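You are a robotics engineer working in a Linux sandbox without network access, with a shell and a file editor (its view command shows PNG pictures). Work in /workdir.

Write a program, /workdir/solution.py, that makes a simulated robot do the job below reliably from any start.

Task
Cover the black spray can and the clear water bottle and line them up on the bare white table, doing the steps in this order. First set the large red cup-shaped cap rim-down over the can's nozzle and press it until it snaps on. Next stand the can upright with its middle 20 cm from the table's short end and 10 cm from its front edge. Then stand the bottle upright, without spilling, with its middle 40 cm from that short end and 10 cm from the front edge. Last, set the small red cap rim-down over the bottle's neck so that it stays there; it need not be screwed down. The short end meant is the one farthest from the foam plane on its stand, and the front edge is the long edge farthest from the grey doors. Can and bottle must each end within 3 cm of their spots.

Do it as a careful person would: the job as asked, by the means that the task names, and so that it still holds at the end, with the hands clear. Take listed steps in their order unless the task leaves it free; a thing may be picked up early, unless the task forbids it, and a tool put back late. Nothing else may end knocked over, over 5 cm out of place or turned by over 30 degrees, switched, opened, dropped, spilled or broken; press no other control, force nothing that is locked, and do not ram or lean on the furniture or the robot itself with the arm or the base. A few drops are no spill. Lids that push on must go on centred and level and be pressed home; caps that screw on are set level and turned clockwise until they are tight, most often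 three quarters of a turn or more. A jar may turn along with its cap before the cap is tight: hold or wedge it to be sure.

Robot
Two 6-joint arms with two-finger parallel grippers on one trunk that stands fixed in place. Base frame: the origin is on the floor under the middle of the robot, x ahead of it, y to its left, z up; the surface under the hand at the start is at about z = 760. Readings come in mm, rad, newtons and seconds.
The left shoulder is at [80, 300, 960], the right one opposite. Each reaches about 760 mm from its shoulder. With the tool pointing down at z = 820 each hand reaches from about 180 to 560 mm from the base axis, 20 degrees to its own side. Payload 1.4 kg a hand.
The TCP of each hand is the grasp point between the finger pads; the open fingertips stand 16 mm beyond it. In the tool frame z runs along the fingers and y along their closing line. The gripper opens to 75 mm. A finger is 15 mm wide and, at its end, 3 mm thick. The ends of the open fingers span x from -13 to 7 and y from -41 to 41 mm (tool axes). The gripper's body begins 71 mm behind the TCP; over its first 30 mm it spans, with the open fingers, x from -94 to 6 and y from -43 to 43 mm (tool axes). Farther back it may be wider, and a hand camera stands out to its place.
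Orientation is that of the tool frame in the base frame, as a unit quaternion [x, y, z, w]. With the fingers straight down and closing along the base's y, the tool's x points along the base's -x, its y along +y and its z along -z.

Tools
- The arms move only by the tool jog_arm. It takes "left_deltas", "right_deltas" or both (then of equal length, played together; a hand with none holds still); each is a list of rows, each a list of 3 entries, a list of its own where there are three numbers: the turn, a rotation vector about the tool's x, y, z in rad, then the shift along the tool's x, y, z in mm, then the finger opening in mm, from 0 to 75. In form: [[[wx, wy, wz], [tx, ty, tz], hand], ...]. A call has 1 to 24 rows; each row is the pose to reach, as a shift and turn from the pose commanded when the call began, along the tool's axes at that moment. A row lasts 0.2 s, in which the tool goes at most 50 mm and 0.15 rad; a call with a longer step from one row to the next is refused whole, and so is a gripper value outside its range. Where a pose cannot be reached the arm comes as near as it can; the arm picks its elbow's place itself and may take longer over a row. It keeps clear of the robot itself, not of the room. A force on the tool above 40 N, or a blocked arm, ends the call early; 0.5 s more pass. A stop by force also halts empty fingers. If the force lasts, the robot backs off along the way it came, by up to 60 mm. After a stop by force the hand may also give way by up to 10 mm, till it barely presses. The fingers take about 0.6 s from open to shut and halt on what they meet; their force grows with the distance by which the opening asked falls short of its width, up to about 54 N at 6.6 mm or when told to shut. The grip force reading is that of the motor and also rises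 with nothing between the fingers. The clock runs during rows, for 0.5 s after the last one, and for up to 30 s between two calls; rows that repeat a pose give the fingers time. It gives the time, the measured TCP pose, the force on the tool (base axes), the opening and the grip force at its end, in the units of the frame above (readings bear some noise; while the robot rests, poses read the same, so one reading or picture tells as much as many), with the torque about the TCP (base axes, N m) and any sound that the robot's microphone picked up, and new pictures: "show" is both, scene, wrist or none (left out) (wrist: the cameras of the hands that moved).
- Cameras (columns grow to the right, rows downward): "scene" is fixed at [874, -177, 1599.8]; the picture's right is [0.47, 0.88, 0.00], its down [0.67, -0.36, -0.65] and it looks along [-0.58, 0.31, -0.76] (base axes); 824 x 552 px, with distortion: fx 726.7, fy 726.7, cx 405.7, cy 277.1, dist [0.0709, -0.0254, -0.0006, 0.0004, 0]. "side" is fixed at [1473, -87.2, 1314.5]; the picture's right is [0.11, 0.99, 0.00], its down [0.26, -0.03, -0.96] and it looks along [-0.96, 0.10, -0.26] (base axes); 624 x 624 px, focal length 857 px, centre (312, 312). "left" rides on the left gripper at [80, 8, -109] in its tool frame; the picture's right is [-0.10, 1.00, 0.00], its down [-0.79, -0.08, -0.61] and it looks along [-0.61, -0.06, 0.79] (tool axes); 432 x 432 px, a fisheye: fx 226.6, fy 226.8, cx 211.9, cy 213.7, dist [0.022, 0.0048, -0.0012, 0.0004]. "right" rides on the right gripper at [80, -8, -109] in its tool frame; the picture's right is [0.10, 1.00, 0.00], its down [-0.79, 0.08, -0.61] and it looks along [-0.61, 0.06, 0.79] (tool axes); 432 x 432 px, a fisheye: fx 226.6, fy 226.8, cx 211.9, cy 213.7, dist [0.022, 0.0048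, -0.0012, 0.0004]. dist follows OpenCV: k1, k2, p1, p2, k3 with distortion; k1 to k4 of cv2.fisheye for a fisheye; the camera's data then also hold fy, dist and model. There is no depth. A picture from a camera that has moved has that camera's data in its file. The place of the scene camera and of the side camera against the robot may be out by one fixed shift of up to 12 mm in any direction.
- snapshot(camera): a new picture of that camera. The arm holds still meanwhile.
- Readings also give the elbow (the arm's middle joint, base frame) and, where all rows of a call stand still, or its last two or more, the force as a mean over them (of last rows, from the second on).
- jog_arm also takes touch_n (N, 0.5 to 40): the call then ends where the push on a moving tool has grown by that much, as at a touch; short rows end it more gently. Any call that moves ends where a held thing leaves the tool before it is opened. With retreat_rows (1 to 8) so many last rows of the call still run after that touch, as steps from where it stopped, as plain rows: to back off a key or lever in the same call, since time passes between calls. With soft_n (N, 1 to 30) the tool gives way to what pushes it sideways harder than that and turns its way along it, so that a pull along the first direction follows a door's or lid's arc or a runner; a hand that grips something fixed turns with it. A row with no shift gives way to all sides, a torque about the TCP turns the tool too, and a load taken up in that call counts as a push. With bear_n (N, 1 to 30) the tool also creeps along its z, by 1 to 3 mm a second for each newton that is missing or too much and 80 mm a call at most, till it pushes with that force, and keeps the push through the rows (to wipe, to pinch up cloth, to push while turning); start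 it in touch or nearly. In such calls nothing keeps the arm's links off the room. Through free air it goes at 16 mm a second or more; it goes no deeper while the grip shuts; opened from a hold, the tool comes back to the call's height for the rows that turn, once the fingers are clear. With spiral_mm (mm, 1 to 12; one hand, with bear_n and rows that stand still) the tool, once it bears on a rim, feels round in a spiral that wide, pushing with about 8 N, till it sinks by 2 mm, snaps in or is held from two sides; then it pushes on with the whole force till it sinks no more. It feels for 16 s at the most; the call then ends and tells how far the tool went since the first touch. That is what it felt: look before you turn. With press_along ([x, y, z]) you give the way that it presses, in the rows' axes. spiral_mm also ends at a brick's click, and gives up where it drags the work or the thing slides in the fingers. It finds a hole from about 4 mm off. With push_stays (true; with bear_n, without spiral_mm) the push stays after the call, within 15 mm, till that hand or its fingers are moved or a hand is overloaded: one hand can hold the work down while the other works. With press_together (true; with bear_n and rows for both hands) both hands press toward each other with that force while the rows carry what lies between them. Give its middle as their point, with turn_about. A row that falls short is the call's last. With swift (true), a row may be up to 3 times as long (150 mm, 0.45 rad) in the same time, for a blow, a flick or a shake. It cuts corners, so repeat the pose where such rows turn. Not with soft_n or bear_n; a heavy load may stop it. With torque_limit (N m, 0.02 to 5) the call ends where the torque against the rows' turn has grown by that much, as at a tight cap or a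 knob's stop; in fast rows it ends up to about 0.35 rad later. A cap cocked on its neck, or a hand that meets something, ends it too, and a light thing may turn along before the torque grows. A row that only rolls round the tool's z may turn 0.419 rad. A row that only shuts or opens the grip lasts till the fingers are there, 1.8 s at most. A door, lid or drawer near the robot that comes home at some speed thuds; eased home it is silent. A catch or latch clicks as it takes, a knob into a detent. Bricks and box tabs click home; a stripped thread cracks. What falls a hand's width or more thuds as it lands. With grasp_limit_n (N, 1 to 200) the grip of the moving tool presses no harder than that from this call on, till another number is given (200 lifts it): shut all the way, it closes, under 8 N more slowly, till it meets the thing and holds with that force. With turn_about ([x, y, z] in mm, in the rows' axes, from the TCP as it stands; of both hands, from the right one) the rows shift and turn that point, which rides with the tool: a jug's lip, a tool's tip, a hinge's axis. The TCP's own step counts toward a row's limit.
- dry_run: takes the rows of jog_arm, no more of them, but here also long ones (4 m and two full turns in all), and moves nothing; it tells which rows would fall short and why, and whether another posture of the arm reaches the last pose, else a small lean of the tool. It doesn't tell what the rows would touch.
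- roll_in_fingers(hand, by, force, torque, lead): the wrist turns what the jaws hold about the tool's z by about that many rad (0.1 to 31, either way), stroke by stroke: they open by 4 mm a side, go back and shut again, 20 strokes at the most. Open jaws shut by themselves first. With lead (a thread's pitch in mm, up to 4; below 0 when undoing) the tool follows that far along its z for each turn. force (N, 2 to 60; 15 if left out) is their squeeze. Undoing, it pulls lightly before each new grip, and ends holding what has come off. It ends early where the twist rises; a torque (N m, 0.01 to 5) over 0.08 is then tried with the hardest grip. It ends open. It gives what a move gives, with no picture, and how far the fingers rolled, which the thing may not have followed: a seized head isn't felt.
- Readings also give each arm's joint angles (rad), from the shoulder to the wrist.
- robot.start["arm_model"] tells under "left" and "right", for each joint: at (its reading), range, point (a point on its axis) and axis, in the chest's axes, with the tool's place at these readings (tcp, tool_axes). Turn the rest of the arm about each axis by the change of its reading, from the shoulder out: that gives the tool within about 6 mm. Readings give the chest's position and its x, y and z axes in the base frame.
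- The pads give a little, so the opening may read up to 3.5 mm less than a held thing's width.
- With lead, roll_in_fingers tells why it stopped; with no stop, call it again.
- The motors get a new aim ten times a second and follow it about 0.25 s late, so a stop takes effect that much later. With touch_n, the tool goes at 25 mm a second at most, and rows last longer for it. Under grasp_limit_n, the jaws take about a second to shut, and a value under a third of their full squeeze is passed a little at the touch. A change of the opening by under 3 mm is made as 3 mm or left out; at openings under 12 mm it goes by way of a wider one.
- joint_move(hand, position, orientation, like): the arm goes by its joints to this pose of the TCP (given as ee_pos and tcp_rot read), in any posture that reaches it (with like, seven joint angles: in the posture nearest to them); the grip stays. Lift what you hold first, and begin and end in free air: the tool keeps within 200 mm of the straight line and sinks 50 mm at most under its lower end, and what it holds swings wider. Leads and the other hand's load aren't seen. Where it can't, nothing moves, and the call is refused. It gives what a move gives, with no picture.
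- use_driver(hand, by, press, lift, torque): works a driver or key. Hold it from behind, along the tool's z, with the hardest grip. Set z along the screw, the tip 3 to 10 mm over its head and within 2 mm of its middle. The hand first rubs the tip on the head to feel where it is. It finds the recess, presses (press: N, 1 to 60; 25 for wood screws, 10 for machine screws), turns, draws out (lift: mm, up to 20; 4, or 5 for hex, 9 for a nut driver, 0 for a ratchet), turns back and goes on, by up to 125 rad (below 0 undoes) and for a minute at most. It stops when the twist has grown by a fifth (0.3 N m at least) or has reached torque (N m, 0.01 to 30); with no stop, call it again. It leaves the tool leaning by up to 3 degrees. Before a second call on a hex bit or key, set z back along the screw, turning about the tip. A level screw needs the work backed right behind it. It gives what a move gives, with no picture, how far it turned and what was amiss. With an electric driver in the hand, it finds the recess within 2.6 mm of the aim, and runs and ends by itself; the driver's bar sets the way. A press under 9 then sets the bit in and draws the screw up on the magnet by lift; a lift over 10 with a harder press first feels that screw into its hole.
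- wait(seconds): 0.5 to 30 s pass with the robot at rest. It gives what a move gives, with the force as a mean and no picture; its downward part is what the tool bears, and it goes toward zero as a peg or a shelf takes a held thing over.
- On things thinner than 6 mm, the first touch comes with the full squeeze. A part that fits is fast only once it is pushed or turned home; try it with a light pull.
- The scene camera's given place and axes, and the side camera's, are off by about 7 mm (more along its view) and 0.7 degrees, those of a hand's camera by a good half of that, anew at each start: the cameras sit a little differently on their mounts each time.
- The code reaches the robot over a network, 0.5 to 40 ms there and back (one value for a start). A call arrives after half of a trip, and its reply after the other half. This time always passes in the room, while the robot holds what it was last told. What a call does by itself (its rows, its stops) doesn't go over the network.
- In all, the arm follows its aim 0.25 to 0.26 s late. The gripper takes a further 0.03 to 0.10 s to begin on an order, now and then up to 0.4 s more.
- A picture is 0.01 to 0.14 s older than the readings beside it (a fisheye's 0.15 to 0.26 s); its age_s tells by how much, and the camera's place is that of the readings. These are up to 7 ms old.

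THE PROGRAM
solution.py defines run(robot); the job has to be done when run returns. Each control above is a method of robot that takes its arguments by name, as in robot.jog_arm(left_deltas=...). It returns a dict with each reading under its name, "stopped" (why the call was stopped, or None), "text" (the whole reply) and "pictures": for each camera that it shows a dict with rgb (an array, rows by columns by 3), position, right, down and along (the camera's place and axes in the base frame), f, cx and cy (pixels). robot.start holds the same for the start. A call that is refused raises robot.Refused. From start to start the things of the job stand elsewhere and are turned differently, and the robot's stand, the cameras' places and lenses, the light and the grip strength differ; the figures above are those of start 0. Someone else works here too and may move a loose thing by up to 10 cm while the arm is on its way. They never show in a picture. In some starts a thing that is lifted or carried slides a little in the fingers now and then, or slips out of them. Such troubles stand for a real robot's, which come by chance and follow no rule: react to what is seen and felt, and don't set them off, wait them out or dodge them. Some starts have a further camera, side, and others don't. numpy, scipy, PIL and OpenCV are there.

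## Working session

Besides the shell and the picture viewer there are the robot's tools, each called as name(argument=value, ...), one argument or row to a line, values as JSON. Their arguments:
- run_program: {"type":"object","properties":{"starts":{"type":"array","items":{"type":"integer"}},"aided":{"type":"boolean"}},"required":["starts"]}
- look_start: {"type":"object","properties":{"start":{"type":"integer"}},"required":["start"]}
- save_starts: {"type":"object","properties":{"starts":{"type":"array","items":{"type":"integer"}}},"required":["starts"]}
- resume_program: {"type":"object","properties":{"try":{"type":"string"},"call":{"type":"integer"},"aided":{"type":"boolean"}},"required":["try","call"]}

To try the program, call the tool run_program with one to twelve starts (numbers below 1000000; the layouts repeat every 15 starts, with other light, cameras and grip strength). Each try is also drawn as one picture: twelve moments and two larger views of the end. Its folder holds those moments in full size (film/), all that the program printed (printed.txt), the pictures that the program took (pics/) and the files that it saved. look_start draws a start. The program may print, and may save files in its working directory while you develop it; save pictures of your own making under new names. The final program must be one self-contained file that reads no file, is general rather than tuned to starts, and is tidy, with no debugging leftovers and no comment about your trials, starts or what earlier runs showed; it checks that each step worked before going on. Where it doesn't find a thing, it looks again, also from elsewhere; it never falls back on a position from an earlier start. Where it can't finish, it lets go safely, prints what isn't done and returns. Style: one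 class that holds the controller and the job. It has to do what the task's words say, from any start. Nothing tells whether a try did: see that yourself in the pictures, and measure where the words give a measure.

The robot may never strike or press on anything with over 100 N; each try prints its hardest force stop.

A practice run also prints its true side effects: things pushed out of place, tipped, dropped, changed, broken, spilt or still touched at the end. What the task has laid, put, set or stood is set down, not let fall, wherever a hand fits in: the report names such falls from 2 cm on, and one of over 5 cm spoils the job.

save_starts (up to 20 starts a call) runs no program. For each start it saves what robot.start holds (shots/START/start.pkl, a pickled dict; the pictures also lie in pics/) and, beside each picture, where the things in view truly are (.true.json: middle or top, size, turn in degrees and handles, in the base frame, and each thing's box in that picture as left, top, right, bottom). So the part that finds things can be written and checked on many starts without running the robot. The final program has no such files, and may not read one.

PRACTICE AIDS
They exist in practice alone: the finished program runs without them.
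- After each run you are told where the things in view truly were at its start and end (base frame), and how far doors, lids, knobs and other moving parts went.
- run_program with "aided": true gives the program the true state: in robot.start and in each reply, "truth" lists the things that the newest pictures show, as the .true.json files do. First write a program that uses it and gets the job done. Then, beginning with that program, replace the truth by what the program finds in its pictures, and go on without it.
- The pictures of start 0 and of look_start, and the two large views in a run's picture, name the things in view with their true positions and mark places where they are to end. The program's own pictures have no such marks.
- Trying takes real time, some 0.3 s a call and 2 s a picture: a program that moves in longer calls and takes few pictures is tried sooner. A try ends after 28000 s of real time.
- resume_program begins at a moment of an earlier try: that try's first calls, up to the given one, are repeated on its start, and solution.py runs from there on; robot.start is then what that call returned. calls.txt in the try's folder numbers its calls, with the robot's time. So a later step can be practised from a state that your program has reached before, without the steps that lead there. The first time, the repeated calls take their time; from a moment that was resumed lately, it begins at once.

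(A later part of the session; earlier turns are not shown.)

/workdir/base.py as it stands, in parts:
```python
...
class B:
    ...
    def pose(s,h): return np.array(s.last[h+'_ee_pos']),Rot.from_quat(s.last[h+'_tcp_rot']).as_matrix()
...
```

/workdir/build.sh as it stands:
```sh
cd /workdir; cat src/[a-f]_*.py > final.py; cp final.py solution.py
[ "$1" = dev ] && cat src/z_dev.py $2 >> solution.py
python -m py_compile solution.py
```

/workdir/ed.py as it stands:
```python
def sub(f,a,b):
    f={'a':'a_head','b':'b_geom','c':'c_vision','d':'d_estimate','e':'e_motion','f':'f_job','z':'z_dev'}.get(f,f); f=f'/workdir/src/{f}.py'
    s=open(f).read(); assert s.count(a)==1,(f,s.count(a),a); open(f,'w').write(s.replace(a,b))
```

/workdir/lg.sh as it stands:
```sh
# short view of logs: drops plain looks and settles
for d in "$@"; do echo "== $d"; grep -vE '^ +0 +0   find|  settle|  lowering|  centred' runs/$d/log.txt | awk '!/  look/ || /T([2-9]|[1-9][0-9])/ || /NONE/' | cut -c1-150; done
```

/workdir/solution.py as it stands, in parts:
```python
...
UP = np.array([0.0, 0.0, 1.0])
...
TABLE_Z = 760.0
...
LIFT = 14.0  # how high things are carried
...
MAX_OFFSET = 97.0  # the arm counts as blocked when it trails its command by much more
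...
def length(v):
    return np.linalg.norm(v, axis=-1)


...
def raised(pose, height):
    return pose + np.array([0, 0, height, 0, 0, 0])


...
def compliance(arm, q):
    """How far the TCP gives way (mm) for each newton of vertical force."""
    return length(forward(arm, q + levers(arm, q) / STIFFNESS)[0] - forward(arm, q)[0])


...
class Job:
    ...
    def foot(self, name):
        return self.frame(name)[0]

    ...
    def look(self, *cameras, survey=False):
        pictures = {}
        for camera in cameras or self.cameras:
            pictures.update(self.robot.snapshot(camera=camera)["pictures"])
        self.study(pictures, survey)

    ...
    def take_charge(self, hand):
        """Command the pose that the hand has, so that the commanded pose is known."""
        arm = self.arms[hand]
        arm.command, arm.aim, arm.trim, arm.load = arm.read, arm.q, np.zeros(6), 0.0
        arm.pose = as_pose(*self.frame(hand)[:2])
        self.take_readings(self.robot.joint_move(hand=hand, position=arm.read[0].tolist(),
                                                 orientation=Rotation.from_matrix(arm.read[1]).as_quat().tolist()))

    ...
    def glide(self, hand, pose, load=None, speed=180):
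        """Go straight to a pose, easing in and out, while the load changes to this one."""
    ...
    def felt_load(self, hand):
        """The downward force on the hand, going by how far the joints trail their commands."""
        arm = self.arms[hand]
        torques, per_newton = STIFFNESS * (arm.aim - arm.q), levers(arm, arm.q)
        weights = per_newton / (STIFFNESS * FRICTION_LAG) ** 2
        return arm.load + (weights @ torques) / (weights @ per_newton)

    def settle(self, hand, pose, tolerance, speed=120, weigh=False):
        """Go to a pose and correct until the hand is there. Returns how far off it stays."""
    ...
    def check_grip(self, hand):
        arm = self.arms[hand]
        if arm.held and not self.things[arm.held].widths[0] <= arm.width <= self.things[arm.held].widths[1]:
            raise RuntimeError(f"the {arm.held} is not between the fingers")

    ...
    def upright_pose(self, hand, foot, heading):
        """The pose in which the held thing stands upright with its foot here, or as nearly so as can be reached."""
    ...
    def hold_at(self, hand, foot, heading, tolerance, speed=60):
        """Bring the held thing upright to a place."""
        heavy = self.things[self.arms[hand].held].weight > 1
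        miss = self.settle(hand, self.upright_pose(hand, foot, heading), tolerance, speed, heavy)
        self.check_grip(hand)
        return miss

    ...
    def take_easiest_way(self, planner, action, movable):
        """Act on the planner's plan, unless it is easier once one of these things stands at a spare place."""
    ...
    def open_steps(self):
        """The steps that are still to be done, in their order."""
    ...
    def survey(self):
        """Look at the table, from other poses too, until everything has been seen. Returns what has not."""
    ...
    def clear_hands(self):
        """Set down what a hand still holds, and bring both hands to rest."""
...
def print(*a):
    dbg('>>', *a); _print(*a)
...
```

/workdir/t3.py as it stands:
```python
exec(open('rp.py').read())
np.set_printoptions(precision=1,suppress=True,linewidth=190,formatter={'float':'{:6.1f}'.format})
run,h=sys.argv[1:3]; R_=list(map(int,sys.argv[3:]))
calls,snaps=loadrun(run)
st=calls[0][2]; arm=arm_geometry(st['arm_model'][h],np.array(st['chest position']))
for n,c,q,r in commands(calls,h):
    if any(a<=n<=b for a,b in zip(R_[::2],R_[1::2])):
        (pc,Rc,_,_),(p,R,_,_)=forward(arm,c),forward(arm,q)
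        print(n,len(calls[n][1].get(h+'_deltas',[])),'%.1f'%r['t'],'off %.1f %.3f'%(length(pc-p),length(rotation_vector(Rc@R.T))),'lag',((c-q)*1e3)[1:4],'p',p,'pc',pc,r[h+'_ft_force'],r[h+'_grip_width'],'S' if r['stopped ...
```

```bash
cd /workdir && python - <<'EOF'
from ed import sub
sub('a','''MAX_OFFSET = 97.0  # the arm counts as blocked when it trails its command by much more
''','''MAX_OFFSET = 97.0  # the most by which a command may lead the tool
STEADY_OFFSET = 57.0  # with a longer lead, an arm that stands still may be stopped as blocked
''')
sub('e','''    def send(self, hand, commands, **options):
        """Play these joint commands, one a row, and let the arm come to rest. Returns what was heard."""
''','''    def lead(self, hand):
        arm = self.arms[hand]
        return length(arm.command[0] - arm.read[0])

    def send(self, hand, commands, **options):
        """Play these joint commands, one a row, and let the arm come to rest. Returns what was heard.

        A stop that comes of a large load only takes the load off; any other is a trouble.
        """
''')
sub('e','''            if trouble:
                self.take_charge(hand)
                raise RuntimeError(f"{hand} arm: {trouble}")
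''','''            if trouble:
                strained = abs(arm.load) * compliance(arm, arm.aim) > STEADY_OFFSET - 15
                self.take_charge(hand)
                if strained and "blocked" in str(trouble):
                    break
                raise RuntimeError(f"{hand} arm: {trouble}")
''')
sub('e','''    def settle(self, hand, pose, tolerance, speed=120, weigh=False):
        """Go to a pose and correct until the hand is there. Returns how far off it stays."""
        arm = self.arms[hand]
        self.glide(hand, pose, speed=speed)
        for _ in range(7):
            miss = length(self.foot(hand) - pose[:3])
            if miss < tolerance or length(arm.command[0] - arm.read[0]) + miss > MAX_OFFSET - 4:
                break
            load = self.felt_load(hand) if weigh else arm.load
''','''    def settle(self, hand, pose, tolerance, speed=120, weight=0.0):
        """Go to a pose, bearing about this weight, and correct until the hand is there. Returns how far off it stays."""
        arm = self.arms[hand]
        self.glide(hand, pose, arm.load or weight, speed)
        for _ in range(7):
            miss = length(self.foot(hand) - pose[:3])
            if miss < tolerance or self.lead(hand) + miss > STEADY_OFFSET or weight and not arm.load:
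                break
            load = self.felt_load(hand) if weight else arm.load
''')
sub('f','''        heavy = self.things[self.arms[hand].held].weight > 1
        miss = self.settle(hand, self.upright_pose(hand, foot, heading), tolerance, speed, heavy)
        self.check_grip(hand)
        return miss
''','''        weight = self.things[self.arms[hand].held].weight
        self.settle(hand, self.upright_pose(hand, foot, heading), tolerance, speed, weight)
        self.check_grip(hand)
''')
sub('a','weight=0.1, pitches','weight=0.0, pitches')
sub('f','''        self.hold_at(hand, foot + 10 * UP, heading, 3)
        self.look(hand)
        self.hold_at(hand, foot + 4 * UP, heading, 2)
        self.glide(hand, self.upright_pose(hand, foot - 1.5 * UP, heading), 0.0, 50)
''','''        if self.foot(name)[2] > TABLE_Z + 3 and self.lead(hand) < STEADY_OFFSET - 10:
            self.hold_at(hand, foot + 10 * UP, heading, 3)
            self.look(hand)
            self.hold_at(hand, foot + 4 * UP, heading, 2)
        self.glide(hand, self.upright_pose(hand, foot - 1.5 * UP, heading), 0.0, 50)
''')
sub('f','''        self.glide(hand, raised(arm.pose, LIFT), thing.weight, 60)
        self.hold_at(hand, foot, heading, 4)
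''','''        self.hold_at(hand, foot, heading, 4)
''')
sub('f','''        steps = []
        for _ in range(16):
            try:
                self.clear_hands()
                unseen = self.survey()
                if unseen:
                    print("Not found:", ", ".join(sorted(unseen)))
                    break
                steps = self.open_steps()
                if not steps:
                    print("Done.")
                    return
                self.take_easiest_way(*next(iter(steps.values())))
            except (RuntimeError, self.robot.Refused) as trouble:
                print("Starting this step again:", trouble)
        print("Not done:", "; ".join(steps))
''','''        steps, last_round = ["all of it"], 14
        for round_number in range(last_round + 3):
            try:
                self.clear_hands()
                unseen = self.survey()
                if unseen:
                    print("Not found:", ", ".join(sorted(unseen)))
                    break
                steps = self.open_steps()
                if not steps or round_number >= last_round:
                    break
                self.take_easiest_way(*next(iter(steps.values())))
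            except (RuntimeError, self.robot.Refused) as trouble:
                print("Starting this step again:", trouble)
        print("Not done: " + "; ".join(steps) if steps else "Done.")
''')
EOF
sh build.sh dev; grep -n "LIMIT =" solution.py
```

```text
1419:LIMIT = 420; LOG = []; SPY = []; SNAPS = []
```

run_program(
  starts=[35,36,37,38,39,42,43,44],
  aided=true,
)

```text
start 35: the program ran to its end; ended at 245 s after 211 calls; force stops 0; side effects: none; picture: runs/016_start35/film.png
truly, at the start (base frame, mm): spray can middle [670.0, 121.0, 849.0], turned -137.0 degrees; work table top [825.0, -513.0, 760.0], turned -90.0 degrees; water bottle middle [693.0, 5.0, 881.0], turned 93.0 degrees; lid middle [549.0, -140.0, 771.0], turned -90.0 degrees; lid middle [589.0, 250.0, 786.0], turned -90.0 degrees; tablet leg middle [636.0, -489.0, 806.0], turned to -0.1 degrees (shut -45.0, open 0.0); tablet middle [636.0, -528.0, 826.0], turned 0.0 degrees; glue spreader middle [689.0, -150.0, 762.0], turned -94.0 degrees
truly, at the end (base frame, mm): spray can middle [358.0, 201.0, 849.0], turned -169.0 degrees; work table top [825.0, -513.0, 760.0], turned -90.0 degrees; water bottle middle [351.0, -11.0, 881.0], turned 100.0 degrees; lid middle [351.0, -11.0, 998.0], turned -62.0 degrees; lid middle [358.0, 201.0, 933.0], turned -103.0 degrees
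truly, parts that move: tablet leg turns from -45 (shut) to 0 (open) degrees: -0.1 at the start, -0.1 to -0.1 on the way, -0.1 at the end
Done.

start 36: the program ran to its end; ended at 205 s after 192 calls; force stops 0; side effects: none; picture: runs/016_start36/film.png
truly, at the start (base frame, mm): spray can middle [356.0, 67.0, 849.0], turned -164.0 degrees; water bottle middle [611.0, -111.0, 881.0], turned -36.0 degrees; lid middle [416.0, -240.0, 771.0], turned -90.0 degrees; lid middle [456.0, 150.0, 786.0], turned -90.0 degrees; glue spreader middle [556.0, -250.0, 762.0], turned -94.0 degrees; tablet leg middle [686.0, -589.0, 806.0], turned to -0.1 degrees (shut -45.0, open 0.0); tablet middle [686.0, -628.0, 826.0], turned 0.0 degrees
truly, at the end (base frame, mm): spray can middle [409.0, 102.0, 849.0], turned -155.0 degrees; work table top [875.0, -613.0, 760.0], turned -90.0 degrees; water bottle middle [396.0, -108.0, 881.0], turned -19.0 degrees; lid middle [396.0, -108.0, 998.0], turned -71.0 degrees; lid middle [409.0, 102.0, 933.0], turned -110.0 degrees; glue spreader middle [556.0, -250.0, 762.0], turned -94.0 degrees
truly, parts that move: tablet leg turns from -45 (shut) to 0 (open) degrees: -0.1 at the start, -0.1 to -0.1 on the way, -0.1 at the end; tablet wake button slides from 0 (shut) to 2 (open) mm: -0 at the start, -0 to -0 on the way, -0 at the end
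Done.

start 37: the program ran to its end; ended at 238 s after 222 calls; force stops 0; side effects: none; picture: runs/016_start37/film.png
truly, at the start (base frame, mm): spray can middle [630.0, 148.0, 849.0], turned -40.0 degrees; work table top [825.0, -613.0, 760.0], turned -90.0 degrees; water bottle middle [439.0, -111.0, 881.0], turned -79.0 degrees; lid middle [420.0, -202.0, 771.0], turned -90.0 degrees; lid middle [460.0, 188.0, 786.0], turned -90.0 degrees; glue spreader middle [560.0, -212.0, 762.0], turned -94.0 degrees; tablet leg middle [636.0, -589.0, 806.0], turned to -0.1 degrees (shut -45.0, open 0.0); tablet middle [636.0, -628.0, 826.0], turned 0.0 degrees
truly, at the end (base frame, mm): spray can middle [358.0, 106.0, 849.0], turned -73.0 degrees; work table top [825.0, -613.0, 760.0], turned -90.0 degrees; water bottle middle [359.0, -98.0, 881.0], turned -72.0 degrees; lid middle [359.0, -98.0, 998.0], turned -86.0 degrees; lid middle [358.0, 106.0, 933.0], turned -112.0 degrees; glue spreader middle [560.0, -212.0, 762.0], turned -94.0 degrees
truly, parts that move: tablet leg turns from -45 (shut) to 0 (open) degrees: -0.1 at the start, -0.1 to -0.1 on the way, -0.1 at the end
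Done.

start 38: the program ran to its end; ended at 271 s after 244 calls; force stops 0; side effects: none; picture: runs/016_start38/film.png
truly, at the start (base frame, mm): spray can middle [661.0, 142.0, 849.0], turned 138.0 degrees; work table top [875.0, -613.0, 760.0], turned -90.0 degrees; water bottle middle [683.0, -59.0, 881.0], turned -13.0 degrees; lid middle [470.0, -183.0, 771.0], turned -90.0 degrees; lid middle [510.0, 207.0, 786.0], turned -90.0 degrees; glue spreader middle [610.0, -193.0, 762.0], turned -94.0 degrees; tablet leg middle [686.0, -589.0, 806.0], turned to -0.1 degrees (shut -45.0, open 0.0); tablet middle [686.0, -628.0, 826.0], turned 0.0 degrees
truly, at the end (base frame, mm): spray can middle [408.0, 102.0, 849.0], turned 124.0 degrees; work table top [875.0, -613.0, 760.0], turned -90.0 degrees; water bottle middle [398.0, -104.0, 881.0], turned -11.0 degrees; lid middle [398.0, -104.0, 998.0], turned -75.0 degrees; lid middle [408.0, 102.0, 933.0], turned -108.0 degrees; glue spreader middle [610.0, -193.0, 762.0], turned -94.0 degrees
truly, parts that move: tablet leg turns from -45 (shut) to 0 (open) degrees: -0.1 at the start, -0.1 to -0.1 on the way, -0.1 at the end; tablet wake button slides from 0 (shut) to 2 (open) mm: -0 at the start, -0 to -0 on the way, -0 at the end
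Done.

start 39: the program ran to its end; ended at 221 s after 193 calls; force stops 0; side effects: none; picture: runs/016_start39/film.png
truly, at the start (base frame, mm): spray can middle [440.0, -88.0, 849.0], turned 2.0 degrees; work table top [825.0, -613.0, 760.0], turned -90.0 degrees; water bottle middle [572.0, -221.0, 881.0], turned -44.0 degrees; lid middle [420.0, -312.0, 771.0], turned -90.0 degrees; glue spreader middle [560.0, -322.0, 762.0], turned -94.0 degrees; lid middle [460.0, 78.0, 786.0], turned -90.0 degrees; tablet leg middle [636.0, -589.0, 806.0], turned to -0.1 degrees (shut -45.0, open 0.0); tablet middle [636.0, -628.0, 826.0], turned 0.0 degrees
truly, at the end (base frame, mm): spray can middle [359.0, 100.0, 849.0], turned 26.0 degrees; work table top [825.0, -613.0, 760.0], turned -90.0 degrees; water bottle middle [355.0, -100.0, 881.0], turned -18.0 degrees; lid middle [355.0, -100.0, 998.0], turned -50.0 degrees; lid middle [359.0, 100.0, 933.0], turned -76.0 degrees; glue spreader middle [560.0, -322.0, 762.0], turned -94.0 degrees
truly, parts that move: tablet leg turns from -45 (shut) to 0 (open) degrees: -0.1 at the start, -0.1 to -0.1 on the way, -0.1 at the end
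Done.

start 42: the program ran to its end; ended at 214 s after 205 calls; force stops 0; side effects: none; picture: runs/016_start42/film.png
truly, at the start (base frame, mm): spray can middle [365.0, 189.0, 849.0], turned 115.0 degrees; work table top [825.0, -563.0, 760.0], turned -90.0 degrees; water bottle middle [552.0, -12.0, 881.0], turned -68.0 degrees; lid middle [420.0, -137.0, 771.0], turned -90.0 degrees; lid middle [460.0, 253.0, 786.0], turned -90.0 degrees; glue spreader middle [560.0, -147.0, 762.0], turned -94.0 degrees; tablet leg middle [636.0, -539.0, 806.0], turned to -0.1 degrees (shut -45.0, open 0.0); tablet middle [636.0, -578.0, 826.0], turned 0.0 degrees
truly, at the end (base frame, mm): spray can middle [355.0, 152.0, 849.0], turned 108.0 degrees; work table top [825.0, -563.0, 760.0], turned -90.0 degrees; water bottle middle [348.0, -58.0, 881.0], turned -59.0 degrees; lid middle [348.0, -58.0, 998.0], turned -70.0 degrees; lid middle [355.0, 152.0, 933.0], turned -109.0 degrees; glue spreader middle [560.0, -147.0, 762.0], turned -94.0 degrees
truly, parts that move: tablet leg turns from -45 (shut) to 0 (open) degrees: -0.1 at the start, -0.1 to -0.1 on the way, -0.1 at the end; tablet wake button slides from 0 (shut) to 2 (open) mm: -0 at the start, -0 to -0 on the way, -0 at the end
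Done.

start 43: the program ran to its end; ended at 204 s after 183 calls; force stops 0; side effects: none; picture: runs/016_start43/film.png
truly, at the start (base frame, mm): spray can middle [450.0, -113.0, 849.0], turned -177.0 degrees; water bottle middle [596.0, -126.0, 881.0], turned -116.0 degrees; lid middle [470.0, -365.0, 771.0], turned -90.0 degrees; glue spreader middle [610.0, -375.0, 762.0], turned -94.0 degrees; lid middle [510.0, 25.0, 786.0], turned -90.0 degrees; tablet leg middle [686.0, -539.0, 806.0], turned to -0.1 degrees (shut -45.0, open 0.0); tablet middle [686.0, -578.0, 826.0], turned 0.0 degrees
truly, at the end (base frame, mm): spray can middle [408.0, 152.0, 849.0], turned -154.0 degrees; work table top [875.0, -563.0, 760.0], turned -90.0 degrees; water bottle middle [398.0, -60.0, 881.0], turned -98.0 degrees; lid middle [397.0, -61.0, 998.0], turned -46.0 degrees; lid middle [408.0, 152.0, 933.0], turned -54.0 degrees
truly, parts that move: tablet leg turns from -45 (shut) to 0 (open) degrees: -0.1 at the start, -0.1 to -0.1 on the way, -0.1 at the end
Done.

start 44: the program ran to its end; ended at 217 s after 199 calls; force stops 0; side effects: none; picture: runs/016_start44/film.png
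truly, at the start (base frame, mm): spray can middle [455.0, -46.0, 849.0], turned 7.0 degrees; work table top [875.0, -613.0, 760.0], turned -90.0 degrees; water bottle middle [462.0, -224.0, 881.0], turned 93.0 degrees; lid middle [382.0, -240.0, 771.0], turned -90.0 degrees; lid middle [422.0, 150.0, 786.0], turned -90.0 degrees; glue spreader middle [522.0, -250.0, 762.0], turned -94.0 degrees
truly, at the end (base frame, mm): spray can middle [406.0, 104.0, 849.0], turned 19.0 degrees; work table top [875.0, -613.0, 760.0], turned -90.0 degrees; water bottle middle [400.0, -107.0, 881.0], turned 110.0 degrees; lid middle [400.0, -106.0, 998.0], turned -86.0 degrees; lid middle [406.0, 104.0, 933.0], turned -98.0 degrees; glue spreader middle [522.0, -250.0, 762.0], turned -94.0 degrees
Done.
```

```bash
cd /workdir; sh lg.sh 016_start36 016_start42 | grep -v -E "press|lowered"; grep -B14 -A3 "RELEASE bottle" runs/016_start36/log.txt | cut -c1-170; grep -c "side" runs/016_*/calls.txt; head -3 runs/016_start36/calls.txt; grep -h "^  0 .*look" runs/016_*/log.txt | cut -c1-60
```

```text
== 016_start36
  8    10 PICK big cap left [455. 149. 797.  -6.   0.  15.] -> [355.  67. 944. -38.   0.  15.] cost 1.97
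 23    29 picked w 59.60 miss [ 0.8 -2.3 -0. ]
 26    31   look le+sc big<z5.8 t2.3>[ 0.8 -1.3  0.3]T2 sma can bot
 44    52   find can False [355.8  66.4 760.2]
 57    64 HEARD/STOP snap None
 58    66 RELEASE big cap [355.7  66.6 906.8] felt -0.20
 65    72 PICK can left [355.  67. 938. -38.   0.  30.] -> [409. 100. 938. -30.   0.  30.] cost 0.97
 67    75   find bottle False [ 610.4 -112.4  760.4]
 80    90 picked w 64.10 miss [-0.6 -0.1  0.5]
 93   102 RELEASE can [409.2 100.8 760.6] felt 0.85
 96   105   find bottle False [ 610.5 -112.3  760.4]
101   108 PICK bottle right [ 611. -112.  995.   19.    0.   50.] -> [ 410. -100.  995.   30.    0.   50.] cost 2.84
111   120 picked w 28.30 miss [0.9 0.9 0.1]
121   132 RELEASE bottle [ 407.8 -101.6  761.3] felt 0.85
129   138 PICK small cap right [ 413. -240.  781.   10.    0.   30.] -> [ 393. -110. 1010.   30.    0.   30.] cost 0.57
139   151 picked w 33.70 miss [ 2.  -0.6 -0.2]
146   163 observer [ 286.   16. 1133.  -50.   -0.   65.]
182   196 RELEASE small cap [ 396.4 -108.2  990. ] felt 0.04
192   205 >> Done.
192   205 cpu 12.46 pics 68
== 016_start42
  9    12 PICK big cap left [459. 253. 797.  -7.   0.  15.] -> [363. 189. 944. -20.   0.  15.] cost 3.46
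 20    26 picked w 59.30 miss [-0.4  0.3 -0.6]
 27    34   find can False [364.2 188.6 760.2]
 27    34   look le big<z199.1 t1.4>[-1.6  1.2 -1.4]T9 sma can? bot?
 31    34   look sc+si+le+ri big<z200.7 t6.5>[-1.2 -1.   0. ]T9 sma can bot
 33    38   find can False [364.3 188.8 760.3]
 33    38   look le big<z183.7 t2.1>[-1.2 -0.2  0.2]T2 sma can? bot?
 37    38   look sc+si+le+ri big<z183.0 t2.3>[-0.3  0.1 -0.5]T2 sma can bot
 48    50 HEARD/STOP snap None
 49    52 RELEASE big cap [364.1 188.8 906.5] felt 0.26
 56    57 PICK can left [363. 189. 938. -20.   0.  30.] -> [358. 151. 938. -27.   0.  30.] cost 0.92
 66    68 picked w 64.40 miss [-1.  -0.4 -0.9]
 78    78 RELEASE can [355.  150.9 760.4] felt 1.38
 86    84 PICK small cap right [ 416. -139.  781.   24.    0.   30.] -> [ 460. -315.  781.   -2.    0.   30.] cost 0.36
101   106 picked w 34.10 miss [1.3 0.1 0.8]
116   119 RELEASE small cap [ 464.2 -315.5  759.7] felt -0.35
124   126 PICK bottle right [551. -12. 995.  30.   0.  50.] -> [359. -50. 995.  40.   0.  50.] cost 2.63
135   140 picked w 27.30 miss [0.9 0.7 1.2]
145   151 RELEASE bottle [356.9 -50.8 761.1] felt 0.66
153   158 PICK small cap right [ 461. -316.  781.   -2.    0.   30.] -> [ 345.  -60. 1010.   40.    0.   30.] cost 0.41
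163   171 picked w 34.10 miss [ 1.7 -0.9 -0.1]
169   181   look ri sma<z266.2 t1.6>[ 0.5  0.8 -0.8]T4 can bot
170   184 observer [ 237.   61. 1132.  -50.   -0.   65.]
174   184   look sc+si+le+ri sma<z266.5 t2.4>[-0.3  0.  -0.5]T4 can bot
195   205 RELEASE small cap [347.5 -57.5 989.5] felt -0.28
205   214 >> Done.
205   214 cpu 18.68 pics 87
 96   105   find bottle False [ 610.5 -112.3  760.4]
 96   105   look le sma can bot?
101   108   look sc+si+le+ri sma can bot
101   108 PICK bottle right [ 611. -112.  995.   19.    0.   50.] -> [ 410. -100.  995.   30.    0.   50.] cost 2.84
103   112   look ri sma? can? bot
106   115   look ri sma? can? bot
109   118   look ri sma? can? bot
111   120 picked w 28.30 miss [0.9 0.9 0.1]
112   123   settle [ 612. -111. 1009.   19.   -0.   50.] miss 1.47 load 7.00
114   123   look ri+sc sma can bot<z15.0 t0.9>[-0.5 -0.6  0.4]T1
115   126   settle [ 511. -106. 1009.   24.    0.   50.] miss 3.20 load 7.00
117   126   look ri+sc sma? can bot<z12.6 t0.0>[-0.7 -1.3  0.1]
118   129   settle [ 412. -100. 1009.   30.    0.   50.] miss 2.88 load 7.00
120   129   look ri+sc sma can bot<z15.3 t0.6>[-0.2 -0.7 -0.2]
121   132 RELEASE bottle [ 407.8 -101.6  761.3] felt 0.85
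124   135   look ri sma? can bot[1.8 0.3 0.5]
129   138   look sc+si+le+ri sma can bot[1.7 0.3 0.6]
129   138 PICK small cap right [ 413. -240.  781.   10.    0.   30.] -> [ 393. -110. 1010.   30.    0.   30.] cost 0.57
runs/016_start35/calls.txt:0
runs/016_start36/calls.txt:0
runs/016_start37/calls.txt:0
runs/016_start38/calls.txt:0
runs/016_start39/calls.txt:0
runs/016_start42/calls.txt:0
runs/016_start43/calls.txt:0
runs/016_start44/calls.txt:0
1 3.8 s joint_move
2 4.5 s joint_move
3 7.2 s jog_arm
  0     0   look sc+ri+le+si big[-1.6 -2.1 -0.5] sma[-1.3 -2
  0     0   look sc+ri+le+si big sma can bot[-1.3 -1.4  0.5]
  0     0   look sc+ri+le+si big[-1.9  1.  -0.5] sma can[-2.
  0     0   look sc+ri+le+si big sma[-0.9 -2.6  0. ] can bot
  0     0   look sc+ri+le+si big sma[-2.3 -0.2 -0.1] can[-1.
  0     0   look sc+ri+le+si big sma can bot
  0     0   look sc+ri+le+si big sma can bot
  0     0   look sc+ri+le+si big[-2.1 -0.1 -0.7] sma[-2.5 -1
```

```bash
cd /workdir && python t3.py 016_start36 right 117 124; python t3.py 016_start35 right 140 150 ; python t3.py 016_start37 right 100 160 | tail -30; grep -E "RELEASE bottle" -A1 runs/016_start3[57]/log.txt | cut -c1-150
```

```text
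118 11 128.9 off 49.9 0.171 lag [ -44.6  -26.6  -99.7] p [ 421.2  -98.1 1004.2] pc [ 438.1  -87.1 1049.8] [4.9, 1.6, -4.8] 27.9 
121 10 131.7 off 3.3 0.008 lag [   2.5   13.8  -23.1] p [ 416.3  -99.5  988.1] pc [ 417.3  -98.6  985.1] [1.2, 0.0, 1.9] 27.9 
122 3 133.0 off 3.8 0.005 lag [   2.8   12.0  -14.3] p [ 417.5  -99.0  988.8] pc [ 417.3  -98.6  985.1] [0.3, -0.2, 2.4] 56.0 
123 9 135.3 off 4.3 0.007 lag [ -10.6   -4.3   10.8] p [ 372.0 -125.4 1027.5] pc [ 370.4 -126.7 1031.2] [1.6, -0.6, -0.9] 56.0 
142 12 171.5 off 58.6 0.198 lag [ -47.4  -29.0 -116.3] p [ 367.6    8.6 1023.9] pc [ 375.3   16.8 1081.4] [2.6, 3.5, -5.0] 27.6 
145 12 174.6 off 2.7 0.015 lag [   6.6   12.1  -31.9] p [ 363.9    2.3 1004.7] pc [ 364.0    4.5 1003.1] [-1.2, -0.6, 3.4] 27.6 
146 3 176.0 off 2.2 0.005 lag [   2.2    8.0  -12.4] p [ 365.0    3.8 1004.9] pc [ 364.0    4.5 1003.1] [-1.4, -0.2, 1.6] 55.8 
147 9 178.3 off 3.9 0.011 lag [  -9.2    3.0   18.9] p [ 309.9  -27.1 1031.0] pc [ 307.4  -29.6 1029.4] [2.1, 1.5, 1.0] 55.8 
149 12 181.3 off 1.2 0.009 lag [   7.5   -5.9    6.2] p [ 310.6 -247.7 1092.9] pc [ 310.7 -246.6 1092.4] [-1.7, 1.6, -2.1] 55.8 
121 9 138.4 off 5.6 0.010 lag [   0.6   16.3  -12.7] p [ 398.7 -134.2 1041.8] pc [ 397.1 -132.0 1036.9] [0.3, -0.7, 1.6] 56.0 
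123 6 140.2 off 4.6 0.006 lag [   8.3    7.0  -10.6] p [ 419.6 -120.0 1018.2] pc [ 420.1 -118.7 1013.8] [-0.6, -0.3, 2.6] 56.0 
125 6 142.0 off 6.3 0.017 lag [   6.6  -11.5  -11.5] p [ 440.1 -108.6  989.0] pc [ 444.3 -105.8  992.7] [-2.9, -2.7, -2.2] 56.0 
126 3 143.1 off 5.1 0.013 lag [   6.5   -9.8   -9.1] p [ 443.6 -107.6  994.3] pc [ 447.0 -105.1  997.1] [-3.1, -1.8, -1.6] 56.0 
128 3 144.3 off 5.3 0.015 lag [   6.8   -8.7  -12.6] p [ 443.8 -107.8  994.4] pc [ 447.8 -105.7  997.1] [-3.4, -0.6, -2.1] 56.0 
129 3 145.8 off 3.5 0.008 lag [   6.4   -8.8   -4.6] p [ 445.0 -106.9  995.4] pc [ 447.8 -105.7  997.1] [-1.6, -2.1, -0.3] 27.8 
130 9 148.2 off 58.8 0.186 lag [ -39.6  -46.7  -99.5] p [ 447.8 -106.1 1008.6] pc [ 467.7  -95.2 1062.9] [-1.8, -0.5, -9.4] 27.8 
133 9 150.8 off 46.7 0.163 lag [ -40.2  -27.5  -95.3] p [ 369.2  -91.9 1013.9] pc [ 384.1  -81.6 1056.9] [4.0, 1.6, -5.9] 27.8 
136 3 152.1 off 48.7 0.176 lag [ -40.2  -23.1 -112.8] p [ 367.5  -93.1 1009.0] pc [ 384.6  -81.5 1053.1] [3.9, 0.5, -5.2] 27.8 
138 3 153.3 off 48.9 0.179 lag [ -37.6  -20.8 -120.9] p [ 366.6  -93.0 1003.6] pc [ 385.1  -80.9 1047.2] [2.3, 0.8, -5.6] 27.8 
139 3 154.5 off 47.4 0.178 lag [ -38.3  -15.7 -123.8] p [ 367.4  -93.7 1003.7] pc [ 385.4  -81.8 1045.9] [2.1, 1.0, -4.6] 27.8 
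140 3 155.6 off 48.9 0.176 lag [ -38.2  -23.9 -113.5] p [ 367.0  -94.1 1000.3] pc [ 385.0  -82.2 1044.2] [3.1, 1.6, -5.1] 27.8 
141 10 158.1 off 4.4 0.007 lag [  -0.3   13.4   -8.2] p [ 365.3  -94.8  995.5] pc [ 364.3  -96.0  991.4] [0.4, 1.1, 4.0] 27.8 
142 3 160.3 off 4.6 0.007 lag [  -0.4   14.3   -9.0] p [ 365.1  -94.4  995.7] pc [ 364.3  -96.0  991.4] [1.1, -0.7, 0.1] 55.8 
143 9 162.6 off 5.1 0.011 lag [ -11.3   -5.2    5.5] p [ 322.1 -127.2 1035.3] pc [ 320.1 -126.2 1039.9] [-0.5, 1.8, -2.7] 55.8 
145 8 164.8 off 1.9 0.005 lag [  -6.2    3.0    2.5] p [ 313.2 -248.4 1087.7] pc [ 311.6 -249.4 1087.9] [-1.9, 1.0, -3.1] 55.8 
150 13 168.5 off 4.2 0.013 lag [  10.6    3.0   -5.4] p [ 390.1 -222.5  840.0] pc [ 388.7 -221.3  836.3] [0.5, 0.0, 1.9] 55.8 
152 6 170.3 off 5.5 0.012 lag [   6.1  -14.2   -1.7] p [ 399.6 -212.6  805.7] pc [ 404.5 -210.8  807.4] [-2.4, -2.0, 1.0] 55.8 
153 3 171.4 off 3.5 0.006 lag [   5.4  -12.0    3.2] p [ 404.7 -210.3  808.9] pc [ 407.9 -209.7  809.9] [-3.1, -0.7, 0.2] 55.8 
155 6 173.2 off 5.3 0.010 lag [  14.7  -13.6   -9.3] p [ 416.6 -201.9  779.8] pc [ 421.4 -200.1  778.6] [-2.0, -1.6, 1.4] 55.8 
156 3 174.4 off 4.1 0.012 lag [  11.0   -7.3  -12.5] p [ 419.5 -200.7  779.3] pc [ 423.3 -199.7  778.1] [-2.1, -0.5, 1.8] 55.8 
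158 3 175.6 off 4.1 0.011 lag [  12.0   -8.4  -11.4] p [ 419.6 -200.6  779.3] pc [ 423.4 -199.6  777.9] [-2.1, -0.7, 1.2] 55.8 
159 3 178.1 off 2.2 0.001 lag [   9.5   -5.1   -3.7] p [ 422.2 -200.0  779.8] pc [ 423.4 -199.6  777.9] [-2.8, -1.2, 1.7] 33.9 
160 4 179.4 off 8.2 0.015 lag [ -11.7  -12.0    8.2] p [ 417.9 -201.6  789.3] pc [ 422.6 -199.9  795.8] [-0.1, -0.6, -2.4] 33.9 
runs/016_start35/log.txt:145   175 RELEASE bottle [356.6  -6.4 759.1] felt 1.16
runs/016_start35/log.txt-148   178   look ri sma can bot
--
runs/016_start37/log.txt:141   158 RELEASE bottle [359.1 -98.4 760.1] felt 0.06
runs/016_start37/log.txt-144   163   look ri sma? can[-1.6 -1.   0.5] bot
```

```bash
cd /workdir && python - <<'EOF'
from ed import sub
sub('f','''        if self.foot(name)[2] > TABLE_Z + 3 and self.lead(hand) < STEADY_OFFSET - 10:
            self.hold_at(hand, foot + 10 * UP, heading, 3)
            self.look(hand)
            self.hold_at(hand, foot + 4 * UP, heading, 2)
''','''        if self.foot(name)[2] > TABLE_Z + 10:
            self.hold_at(hand, foot + 10 * UP, heading, 3)
            self.look(hand)
        if self.foot(name)[2] > TABLE_Z + 3:
            self.hold_at(hand, foot + 2.5 * UP, heading, 2)
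''')
EOF
sh build.sh dev
```

```text
(no output)
```

run_program(
  starts=[1001,2002,3003,4004,5005,6006,7007,8008,9009,10010,11011,12012],
)

```text
start 1001: the program ran to its end; ended at 314 s after 287 calls; force stops 0; side effects: none; picture: runs/017_start1001/film.png
truly, at the start (base frame, mm): spray can middle [373.0, 253.0, 849.0], turned -96.0 degrees; work table top [825.0, -563.0, 760.0], turned -90.0 degrees; water bottle middle [493.0, 75.0, 881.0], turned 165.0 degrees; lid middle [420.0, -80.0, 771.0], turned -90.0 degrees; lid middle [460.0, 310.0, 786.0], turned -90.0 degrees; glue spreader middle [560.0, -90.0, 762.0], turned -94.0 degrees; tablet leg middle [636.0, -539.0, 806.0], turned to -0.1 degrees (shut -45.0, open 0.0); tablet middle [636.0, -578.0, 826.0], turned 0.0 degrees
truly, at the end (base frame, mm): spray can middle [358.0, 153.0, 849.0], turned -113.0 degrees; work table top [825.0, -563.0, 760.0], turned -90.0 degrees; water bottle middle [359.0, -51.0, 881.0], turned 168.0 degrees; lid middle [359.0, -51.0, 998.0], turned -85.0 degrees; lid middle [358.0, 153.0, 933.0], turned -123.0 degrees; glue spreader middle [560.0, -90.0, 762.0], turned -94.0 degrees
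truly, parts that move: tablet leg turns from -45 (shut) to 0 (open) degrees: -0.1 at the start, -0.1 to -0.1 on the way, -0.1 at the end; tablet wake button slides from 0 (shut) to 2 (open) mm: -0 at the start, -0 to -0 on the way, -0 at the end
Starting this step again: left arm: stopped in row 10 (left hand): the held thing left the tool; the commanded pose is now the measured one
Done.

start 2002: the program ran to its end; ended at 219 s after 200 calls; force stops 0; side effects: none; picture: runs/017_start2002/film.png
truly, at the start (base frame, mm): spray can middle [630.0, 148.0, 849.0], turned -40.0 degrees; work table top [825.0, -613.0, 760.0], turned -90.0 degrees; water bottle middle [439.0, -111.0, 881.0], turned -79.0 degrees; lid middle [420.0, -202.0, 771.0], turned -90.0 degrees; lid middle [460.0, 188.0, 786.0], turned -90.0 degrees; glue spreader middle [560.0, -212.0, 762.0], turned -94.0 degrees; tablet leg middle [636.0, -589.0, 806.0], turned to -0.1 degrees (shut -45.0, open 0.0); tablet middle [636.0, -628.0, 826.0], turned 0.0 degrees
truly, at the end (base frame, mm): spray can middle [357.0, 106.0, 849.0], turned -73.0 degrees; work table top [825.0, -613.0, 760.0], turned -90.0 degrees; water bottle middle [359.0, -98.0, 881.0], turned -71.0 degrees; lid middle [359.0, -98.0, 998.0], turned -86.0 degrees; lid middle [357.0, 106.0, 933.0], turned -109.0 degrees; glue spreader middle [560.0, -212.0, 762.0], turned -94.0 degrees
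truly, parts that move: tablet leg turns from -45 (shut) to 0 (open) degrees: -0.1 at the start, -0.1 to -0.1 on the way, -0.1 at the end
Done.

start 3003: the program ran to its end; ended at 318 s after 280 calls; force stops 0; side effects: none; picture: runs/017_start3003/film.png
truly, at the start (base frame, mm): spray can middle [556.0, 62.0, 849.0], turned 106.0 degrees; work table top [725.0, -613.0, 760.0], turned -90.0 degrees; water bottle middle [615.0, -159.0, 881.0], turned 52.0 degrees; lid middle [397.0, -240.0, 771.0], turned -90.0 degrees; lid middle [437.0, 150.0, 786.0], turned -90.0 degrees; glue spreader middle [537.0, -250.0, 762.0], turned -94.0 degrees; tablet leg middle [536.0, -589.0, 806.0], turned to -0.1 degrees (shut -45.0, open 0.0); tablet middle [536.0, -628.0, 826.0], turned 0.0 degrees
truly, at the end (base frame, mm): spray can middle [258.0, 109.0, 849.0], turned 72.0 degrees; work table top [725.0, -613.0, 760.0], turned -90.0 degrees; water bottle middle [256.0, -95.0, 881.0], turned 99.0 degrees; lid middle [256.0, -95.0, 998.0], turned -69.0 degrees; lid middle [258.0, 109.0, 933.0], turned -98.0 degrees; glue spreader middle [537.0, -250.0, 762.0], turned -94.0 degrees
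truly, parts that move: tablet leg turns from -45 (shut) to 0 (open) degrees: -0.1 at the start, -0.1 to -0.1 on the way, -0.1 at the end; tablet wake button slides from 0 (shut) to 2 (open) mm: -0 at the start, -0 to -0 on the way, -0 at the end
Starting this step again: the can has moved
Done.

start 4004: the program ran to its end; ended at 242 s after 224 calls; force stops 0; side effects: none; picture: runs/017_start4004/film.png
truly, at the start (base frame, mm): spray can middle [455.0, -46.0, 849.0], turned 7.0 degrees; work table top [875.0, -613.0, 760.0], turned -90.0 degrees; water bottle middle [462.0, -224.0, 881.0], turned 93.0 degrees; lid middle [382.0, -240.0, 771.0], turned -90.0 degrees; lid middle [422.0, 150.0, 786.0], turned -90.0 degrees; glue spreader middle [522.0, -250.0, 762.0], turned -94.0 degrees
truly, at the end (base frame, mm): spray can middle [407.0, 106.0, 849.0], turned 19.0 degrees; work table top [875.0, -613.0, 760.0], turned -90.0 degrees; water bottle middle [411.0, -101.0, 881.0], turned 107.0 degrees; lid middle [411.0, -101.0, 998.0], turned -86.0 degrees; lid middle [407.0, 106.0, 933.0], turned -100.0 degrees; glue spreader middle [522.0, -250.0, 762.0], turned -94.0 degrees
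Done.

start 5005: the program ran to its end; ended at 288 s after 264 calls; force stops 0; side effects: none; picture: runs/017_start5005/film.png
truly, at the start (base frame, mm): spray can middle [662.0, 57.0, 849.0], turned 104.0 degrees; work table top [875.0, -613.0, 760.0], turned -90.0 degrees; water bottle middle [637.0, -40.0, 881.0], turned -91.0 degrees; lid middle [633.0, -240.0, 771.0], turned -90.0 degrees; lid middle [673.0, 150.0, 786.0], turned -90.0 degrees; glue spreader middle [773.0, -250.0, 762.0], turned -94.0 degrees; tablet leg middle [686.0, -589.0, 806.0], turned to -0.1 degrees (shut -45.0, open 0.0); tablet middle [686.0, -628.0, 826.0], turned 0.0 degrees
truly, at the end (base frame, mm): spray can middle [406.0, 103.0, 849.0], turned 105.0 degrees; work table top [875.0, -613.0, 760.0], turned -90.0 degrees; water bottle middle [406.0, -100.0, 881.0], turned -83.0 degrees; lid middle [406.0, -100.0, 998.0], turned -71.0 degrees; lid middle [406.0, 103.0, 933.0], turned -144.0 degrees
truly, parts that move: tablet leg turns from -45 (shut) to 0 (open) degrees: -0.1 at the start, -0.1 to -0.1 on the way, -0.1 at the end
Done.

start 6006: the program ran to its end; ended at 201 s after 190 calls; force stops 0; side effects: none; picture: runs/017_start6006/film.png
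truly, at the start (base frame, mm): spray can middle [356.0, 67.0, 849.0], turned -164.0 degrees; water bottle middle [611.0, -111.0, 881.0], turned -36.0 degrees; lid middle [416.0, -240.0, 771.0], turned -90.0 degrees; lid middle [456.0, 150.0, 786.0], turned -90.0 degrees; glue spreader middle [556.0, -250.0, 762.0], turned -94.0 degrees; tablet leg middle [686.0, -589.0, 806.0], turned to -0.1 degrees (shut -45.0, open 0.0); tablet middle [686.0, -628.0, 826.0], turned 0.0 degrees
truly, at the end (base frame, mm): spray can middle [410.0, 100.0, 849.0], turned -155.0 degrees; work table top [875.0, -613.0, 760.0], turned -90.0 degrees; water bottle middle [407.0, -102.0, 881.0], turned -26.0 degrees; lid middle [407.0, -102.0, 998.0], turned -70.0 degrees; lid middle [410.0, 100.0, 933.0], turned -113.0 degrees; glue spreader middle [556.0, -250.0, 762.0], turned -94.0 degrees
truly, parts that move: tablet leg turns from -45 (shut) to 0 (open) degrees: -0.1 at the start, -0.1 to -0.1 on the way, -0.1 at the end; tablet wake button slides from 0 (shut) to 2 (open) mm: -0 at the start, -0 to -0 on the way, -0 at the end
Done.

start 7007: the program ran to its end; ended at 191 s after 171 calls; force stops 0; side effects: none; picture: runs/017_start7007/film.png
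truly, at the start (base frame, mm): spray can middle [558.0, 204.0, 849.0], turned 106.0 degrees; work table top [925.0, -563.0, 760.0], turned -90.0 degrees; water bottle middle [405.0, -93.0, 881.0], turned -138.0 degrees; lid middle [383.0, -190.0, 771.0], turned -90.0 degrees; lid middle [423.0, 200.0, 786.0], turned -90.0 degrees; glue spreader middle [523.0, -200.0, 762.0], turned -94.0 degrees; tablet leg middle [736.0, -539.0, 806.0], turned to -0.1 degrees (shut -45.0, open 0.0); tablet middle [736.0, -578.0, 826.0], turned 0.0 degrees
truly, at the end (base frame, mm): spray can middle [457.0, 151.0, 849.0], turned 96.0 degrees; work table top [925.0, -563.0, 760.0], turned -90.0 degrees; water bottle middle [458.0, -49.0, 881.0], turned -136.0 degrees; lid middle [458.0, -49.0, 998.0], turned -92.0 degrees; lid middle [457.0, 151.0, 933.0], turned -110.0 degrees; glue spreader middle [523.0, -200.0, 762.0], turned -94.0 degrees
truly, parts that move: tablet leg turns from -45 (shut) to 0 (open) degrees: -0.1 at the start, -0.1 to -0.1 on the way, -0.1 at the end
Done.

start 8008: the program ran to its end; ended at 251 s after 226 calls; force stops 0; side effects: none; picture: runs/017_start8008/film.png
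truly, at the start (base frame, mm): spray can middle [450.0, -113.0, 849.0], turned -177.0 degrees; water bottle middle [596.0, -126.0, 881.0], turned -116.0 degrees; lid middle [470.0, -365.0, 771.0], turned -90.0 degrees; glue spreader middle [610.0, -375.0, 762.0], turned -94.0 degrees; lid middle [510.0, 25.0, 786.0], turned -90.0 degrees; tablet leg middle [686.0, -539.0, 806.0], turned to -0.1 degrees (shut -45.0, open 0.0); tablet middle [686.0, -578.0, 826.0], turned 0.0 degrees
truly, at the end (base frame, mm): spray can middle [410.0, 150.0, 849.0], turned -145.0 degrees; work table top [875.0, -563.0, 760.0], turned -90.0 degrees; water bottle middle [409.0, -51.0, 881.0], turned -99.0 degrees; lid middle [409.0, -51.0, 998.0], turned -45.0 degrees; lid middle [410.0, 150.0, 933.0], turned -54.0 degrees
truly, parts that move: tablet leg turns from -45 (shut) to 0 (open) degrees: -0.1 at the start, -0.1 to -0.1 on the way, -0.1 at the end
Starting this step again: left arm: stopped in row 12 (left hand): the held thing left the tool; the commanded pose is now the measured one
Done.

start 9009: the program ran to its end; ended at 196 s after 178 calls; force stops 0; side effects: none; picture: runs/017_start9009/film.png
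truly, at the start (base frame, mm): spray can middle [440.0, -88.0, 849.0], turned 2.0 degrees; work table top [825.0, -613.0, 760.0], turned -90.0 degrees; water bottle middle [572.0, -221.0, 881.0], turned -44.0 degrees; lid middle [420.0, -312.0, 771.0], turned -90.0 degrees; glue spreader middle [560.0, -322.0, 762.0], turned -94.0 degrees; lid middle [460.0, 78.0, 786.0], turned -90.0 degrees; tablet leg middle [636.0, -589.0, 806.0], turned to -0.1 degrees (shut -45.0, open 0.0); tablet middle [636.0, -628.0, 826.0], turned 0.0 degrees
truly, at the end (base frame, mm): spray can middle [360.0, 98.0, 849.0], turned 26.0 degrees; work table top [825.0, -613.0, 760.0], turned -90.0 degrees; water bottle middle [357.0, -101.0, 881.0], turned -18.0 degrees; lid middle [357.0, -101.0, 998.0], turned -53.0 degrees; lid middle [360.0, 98.0, 933.0], turned -80.0 degrees; glue spreader middle [560.0, -322.0, 762.0], turned -94.0 degrees
truly, parts that move: tablet leg turns from -45 (shut) to 0 (open) degrees: -0.1 at the start, -0.1 to -0.1 on the way, -0.1 at the end; tablet wake button slides from 0 (shut) to 2 (open) mm: -0 at the start, -0 to -0 on the way, -0 at the end
Done.

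start 10010: the program ran to its end; ended at 19 s after 72 calls; force stops 0; side effects: none; picture: runs/017_start10010/film.png
truly, at the start (base frame, mm): spray can middle [670.0, 121.0, 849.0], turned -137.0 degrees; work table top [825.0, -513.0, 760.0], turned -90.0 degrees; water bottle middle [693.0, 5.0, 881.0], turned 93.0 degrees; lid middle [549.0, -140.0, 771.0], turned -90.0 degrees; lid middle [589.0, 250.0, 786.0], turned -90.0 degrees; tablet leg middle [636.0, -489.0, 806.0], turned to -0.1 degrees (shut -45.0, open 0.0); tablet middle [636.0, -528.0, 826.0], turned 0.0 degrees; glue spreader middle [689.0, -150.0, 762.0], turned -94.0 degrees; field charger mode switch middle [669.0, -641.0, 793.0], slid to 11.0 (shut 0.0, open 11.0)
truly, at the end (base frame, mm): spray can middle [670.0, 121.0, 849.0], turned -137.0 degrees; work table top [825.0, -513.0, 760.0], turned -90.0 degrees; water bottle middle [693.0, 5.0, 881.0], turned 93.0 degrees; lid middle [549.0, -140.0, 771.0], turned -90.0 degrees; lid middle [589.0, 250.0, 786.0], turned -90.0 degrees
truly, parts that move: tablet leg turns from -45 (shut) to 0 (open) degrees: -0.1 at the start, -0.1 to -0.1 on the way, -0.1 at the end; field charger mode switch slides from 0 (shut) to 11 (open) mm: 11 at the start, 11 to 11 on the way, 11 at the end
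Starting this step again: no free way for the left hand
Starting this step again: no free way for the left hand
Starting this step again: no free way for the left hand
Starting this step again: no free way for the left hand
Starting this step again: no free way for the left hand
Starting this step again: no free way for the left hand
Starting this step again: no free way for the left hand
Starting this step again: no free way for the left hand
Starting this step again: no free way for the left hand
Starting this step again: no free way for the left hand
Starting this step again: no free way for the left hand
Starting this step again: no free way for the left hand
Starting this step again: no free way for the left hand
Starting this step again: no free way for the left hand
Starting this step again: no free way for the left hand
Starting this step again: no free way for the left hand
Starting this step again: no free way for the left hand
Not done: all of it

start 11011: the program ran to its end; ended at 231 s after 203 calls; force stops 0; side effects: none; picture: runs/017_start11011/film.png
truly, at the start (base frame, mm): spray can middle [518.0, -170.0, 849.0], turned 10.0 degrees; water bottle middle [658.0, -241.0, 881.0], turned -101.0 degrees; lid middle [470.0, -368.0, 771.0], turned -90.0 degrees; glue spreader middle [610.0, -378.0, 762.0], turned -94.0 degrees; lid middle [510.0, 22.0, 786.0], turned -90.0 degrees; tablet leg middle [686.0, -539.0, 806.0], turned to -0.1 degrees (shut -45.0, open 0.0); tablet middle [686.0, -578.0, 826.0], turned 0.0 degrees
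truly, at the end (base frame, mm): spray can middle [409.0, 152.0, 849.0], turned 47.0 degrees; work table top [875.0, -563.0, 760.0], turned -90.0 degrees; water bottle middle [406.0, -52.0, 881.0], turned -70.0 degrees; lid middle [406.0, -52.0, 998.0], turned -45.0 degrees; lid middle [409.0, 152.0, 933.0], turned -72.0 degrees
truly, parts that move: tablet leg turns from -45 (shut) to 0 (open) degrees: -0.1 at the start, -0.1 to -0.1 on the way, -0.1 at the end
Done.

start 12012: the program ran to its end; ended at 231 s after 217 calls; force stops 0; side effects: none; picture: runs/017_start12012/film.png
truly, at the start (base frame, mm): spray can middle [365.0, 189.0, 849.0], turned 115.0 degrees; work table top [825.0, -563.0, 760.0], turned -90.0 degrees; water bottle middle [552.0, -12.0, 881.0], turned -68.0 degrees; lid middle [420.0, -137.0, 771.0], turned -90.0 degrees; lid middle [460.0, 253.0, 786.0], turned -90.0 degrees; glue spreader middle [560.0, -147.0, 762.0], turned -94.0 degrees; tablet leg middle [636.0, -539.0, 806.0], turned to -0.1 degrees (shut -45.0, open 0.0); tablet middle [636.0, -578.0, 826.0], turned 0.0 degrees
truly, at the end (base frame, mm): spray can middle [358.0, 152.0, 849.0], turned 108.0 degrees; work table top [825.0, -563.0, 760.0], turned -90.0 degrees; water bottle middle [357.0, -52.0, 881.0], turned -64.0 degrees; lid middle [357.0, -52.0, 998.0], turned -71.0 degrees; lid middle [358.0, 152.0, 933.0], turned -109.0 degrees; glue spreader middle [560.0, -147.0, 762.0], turned -94.0 degrees
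truly, parts that move: tablet leg turns from -45 (shut) to 0 (open) degrees: -0.1 at the start, -0.1 to -0.1 on the way, -0.1 at the end; tablet wake button slides from 0 (shut) to 2 (open) mm: -0 at the start, -0 to -0 on the way, -0 at the end
Done.
```

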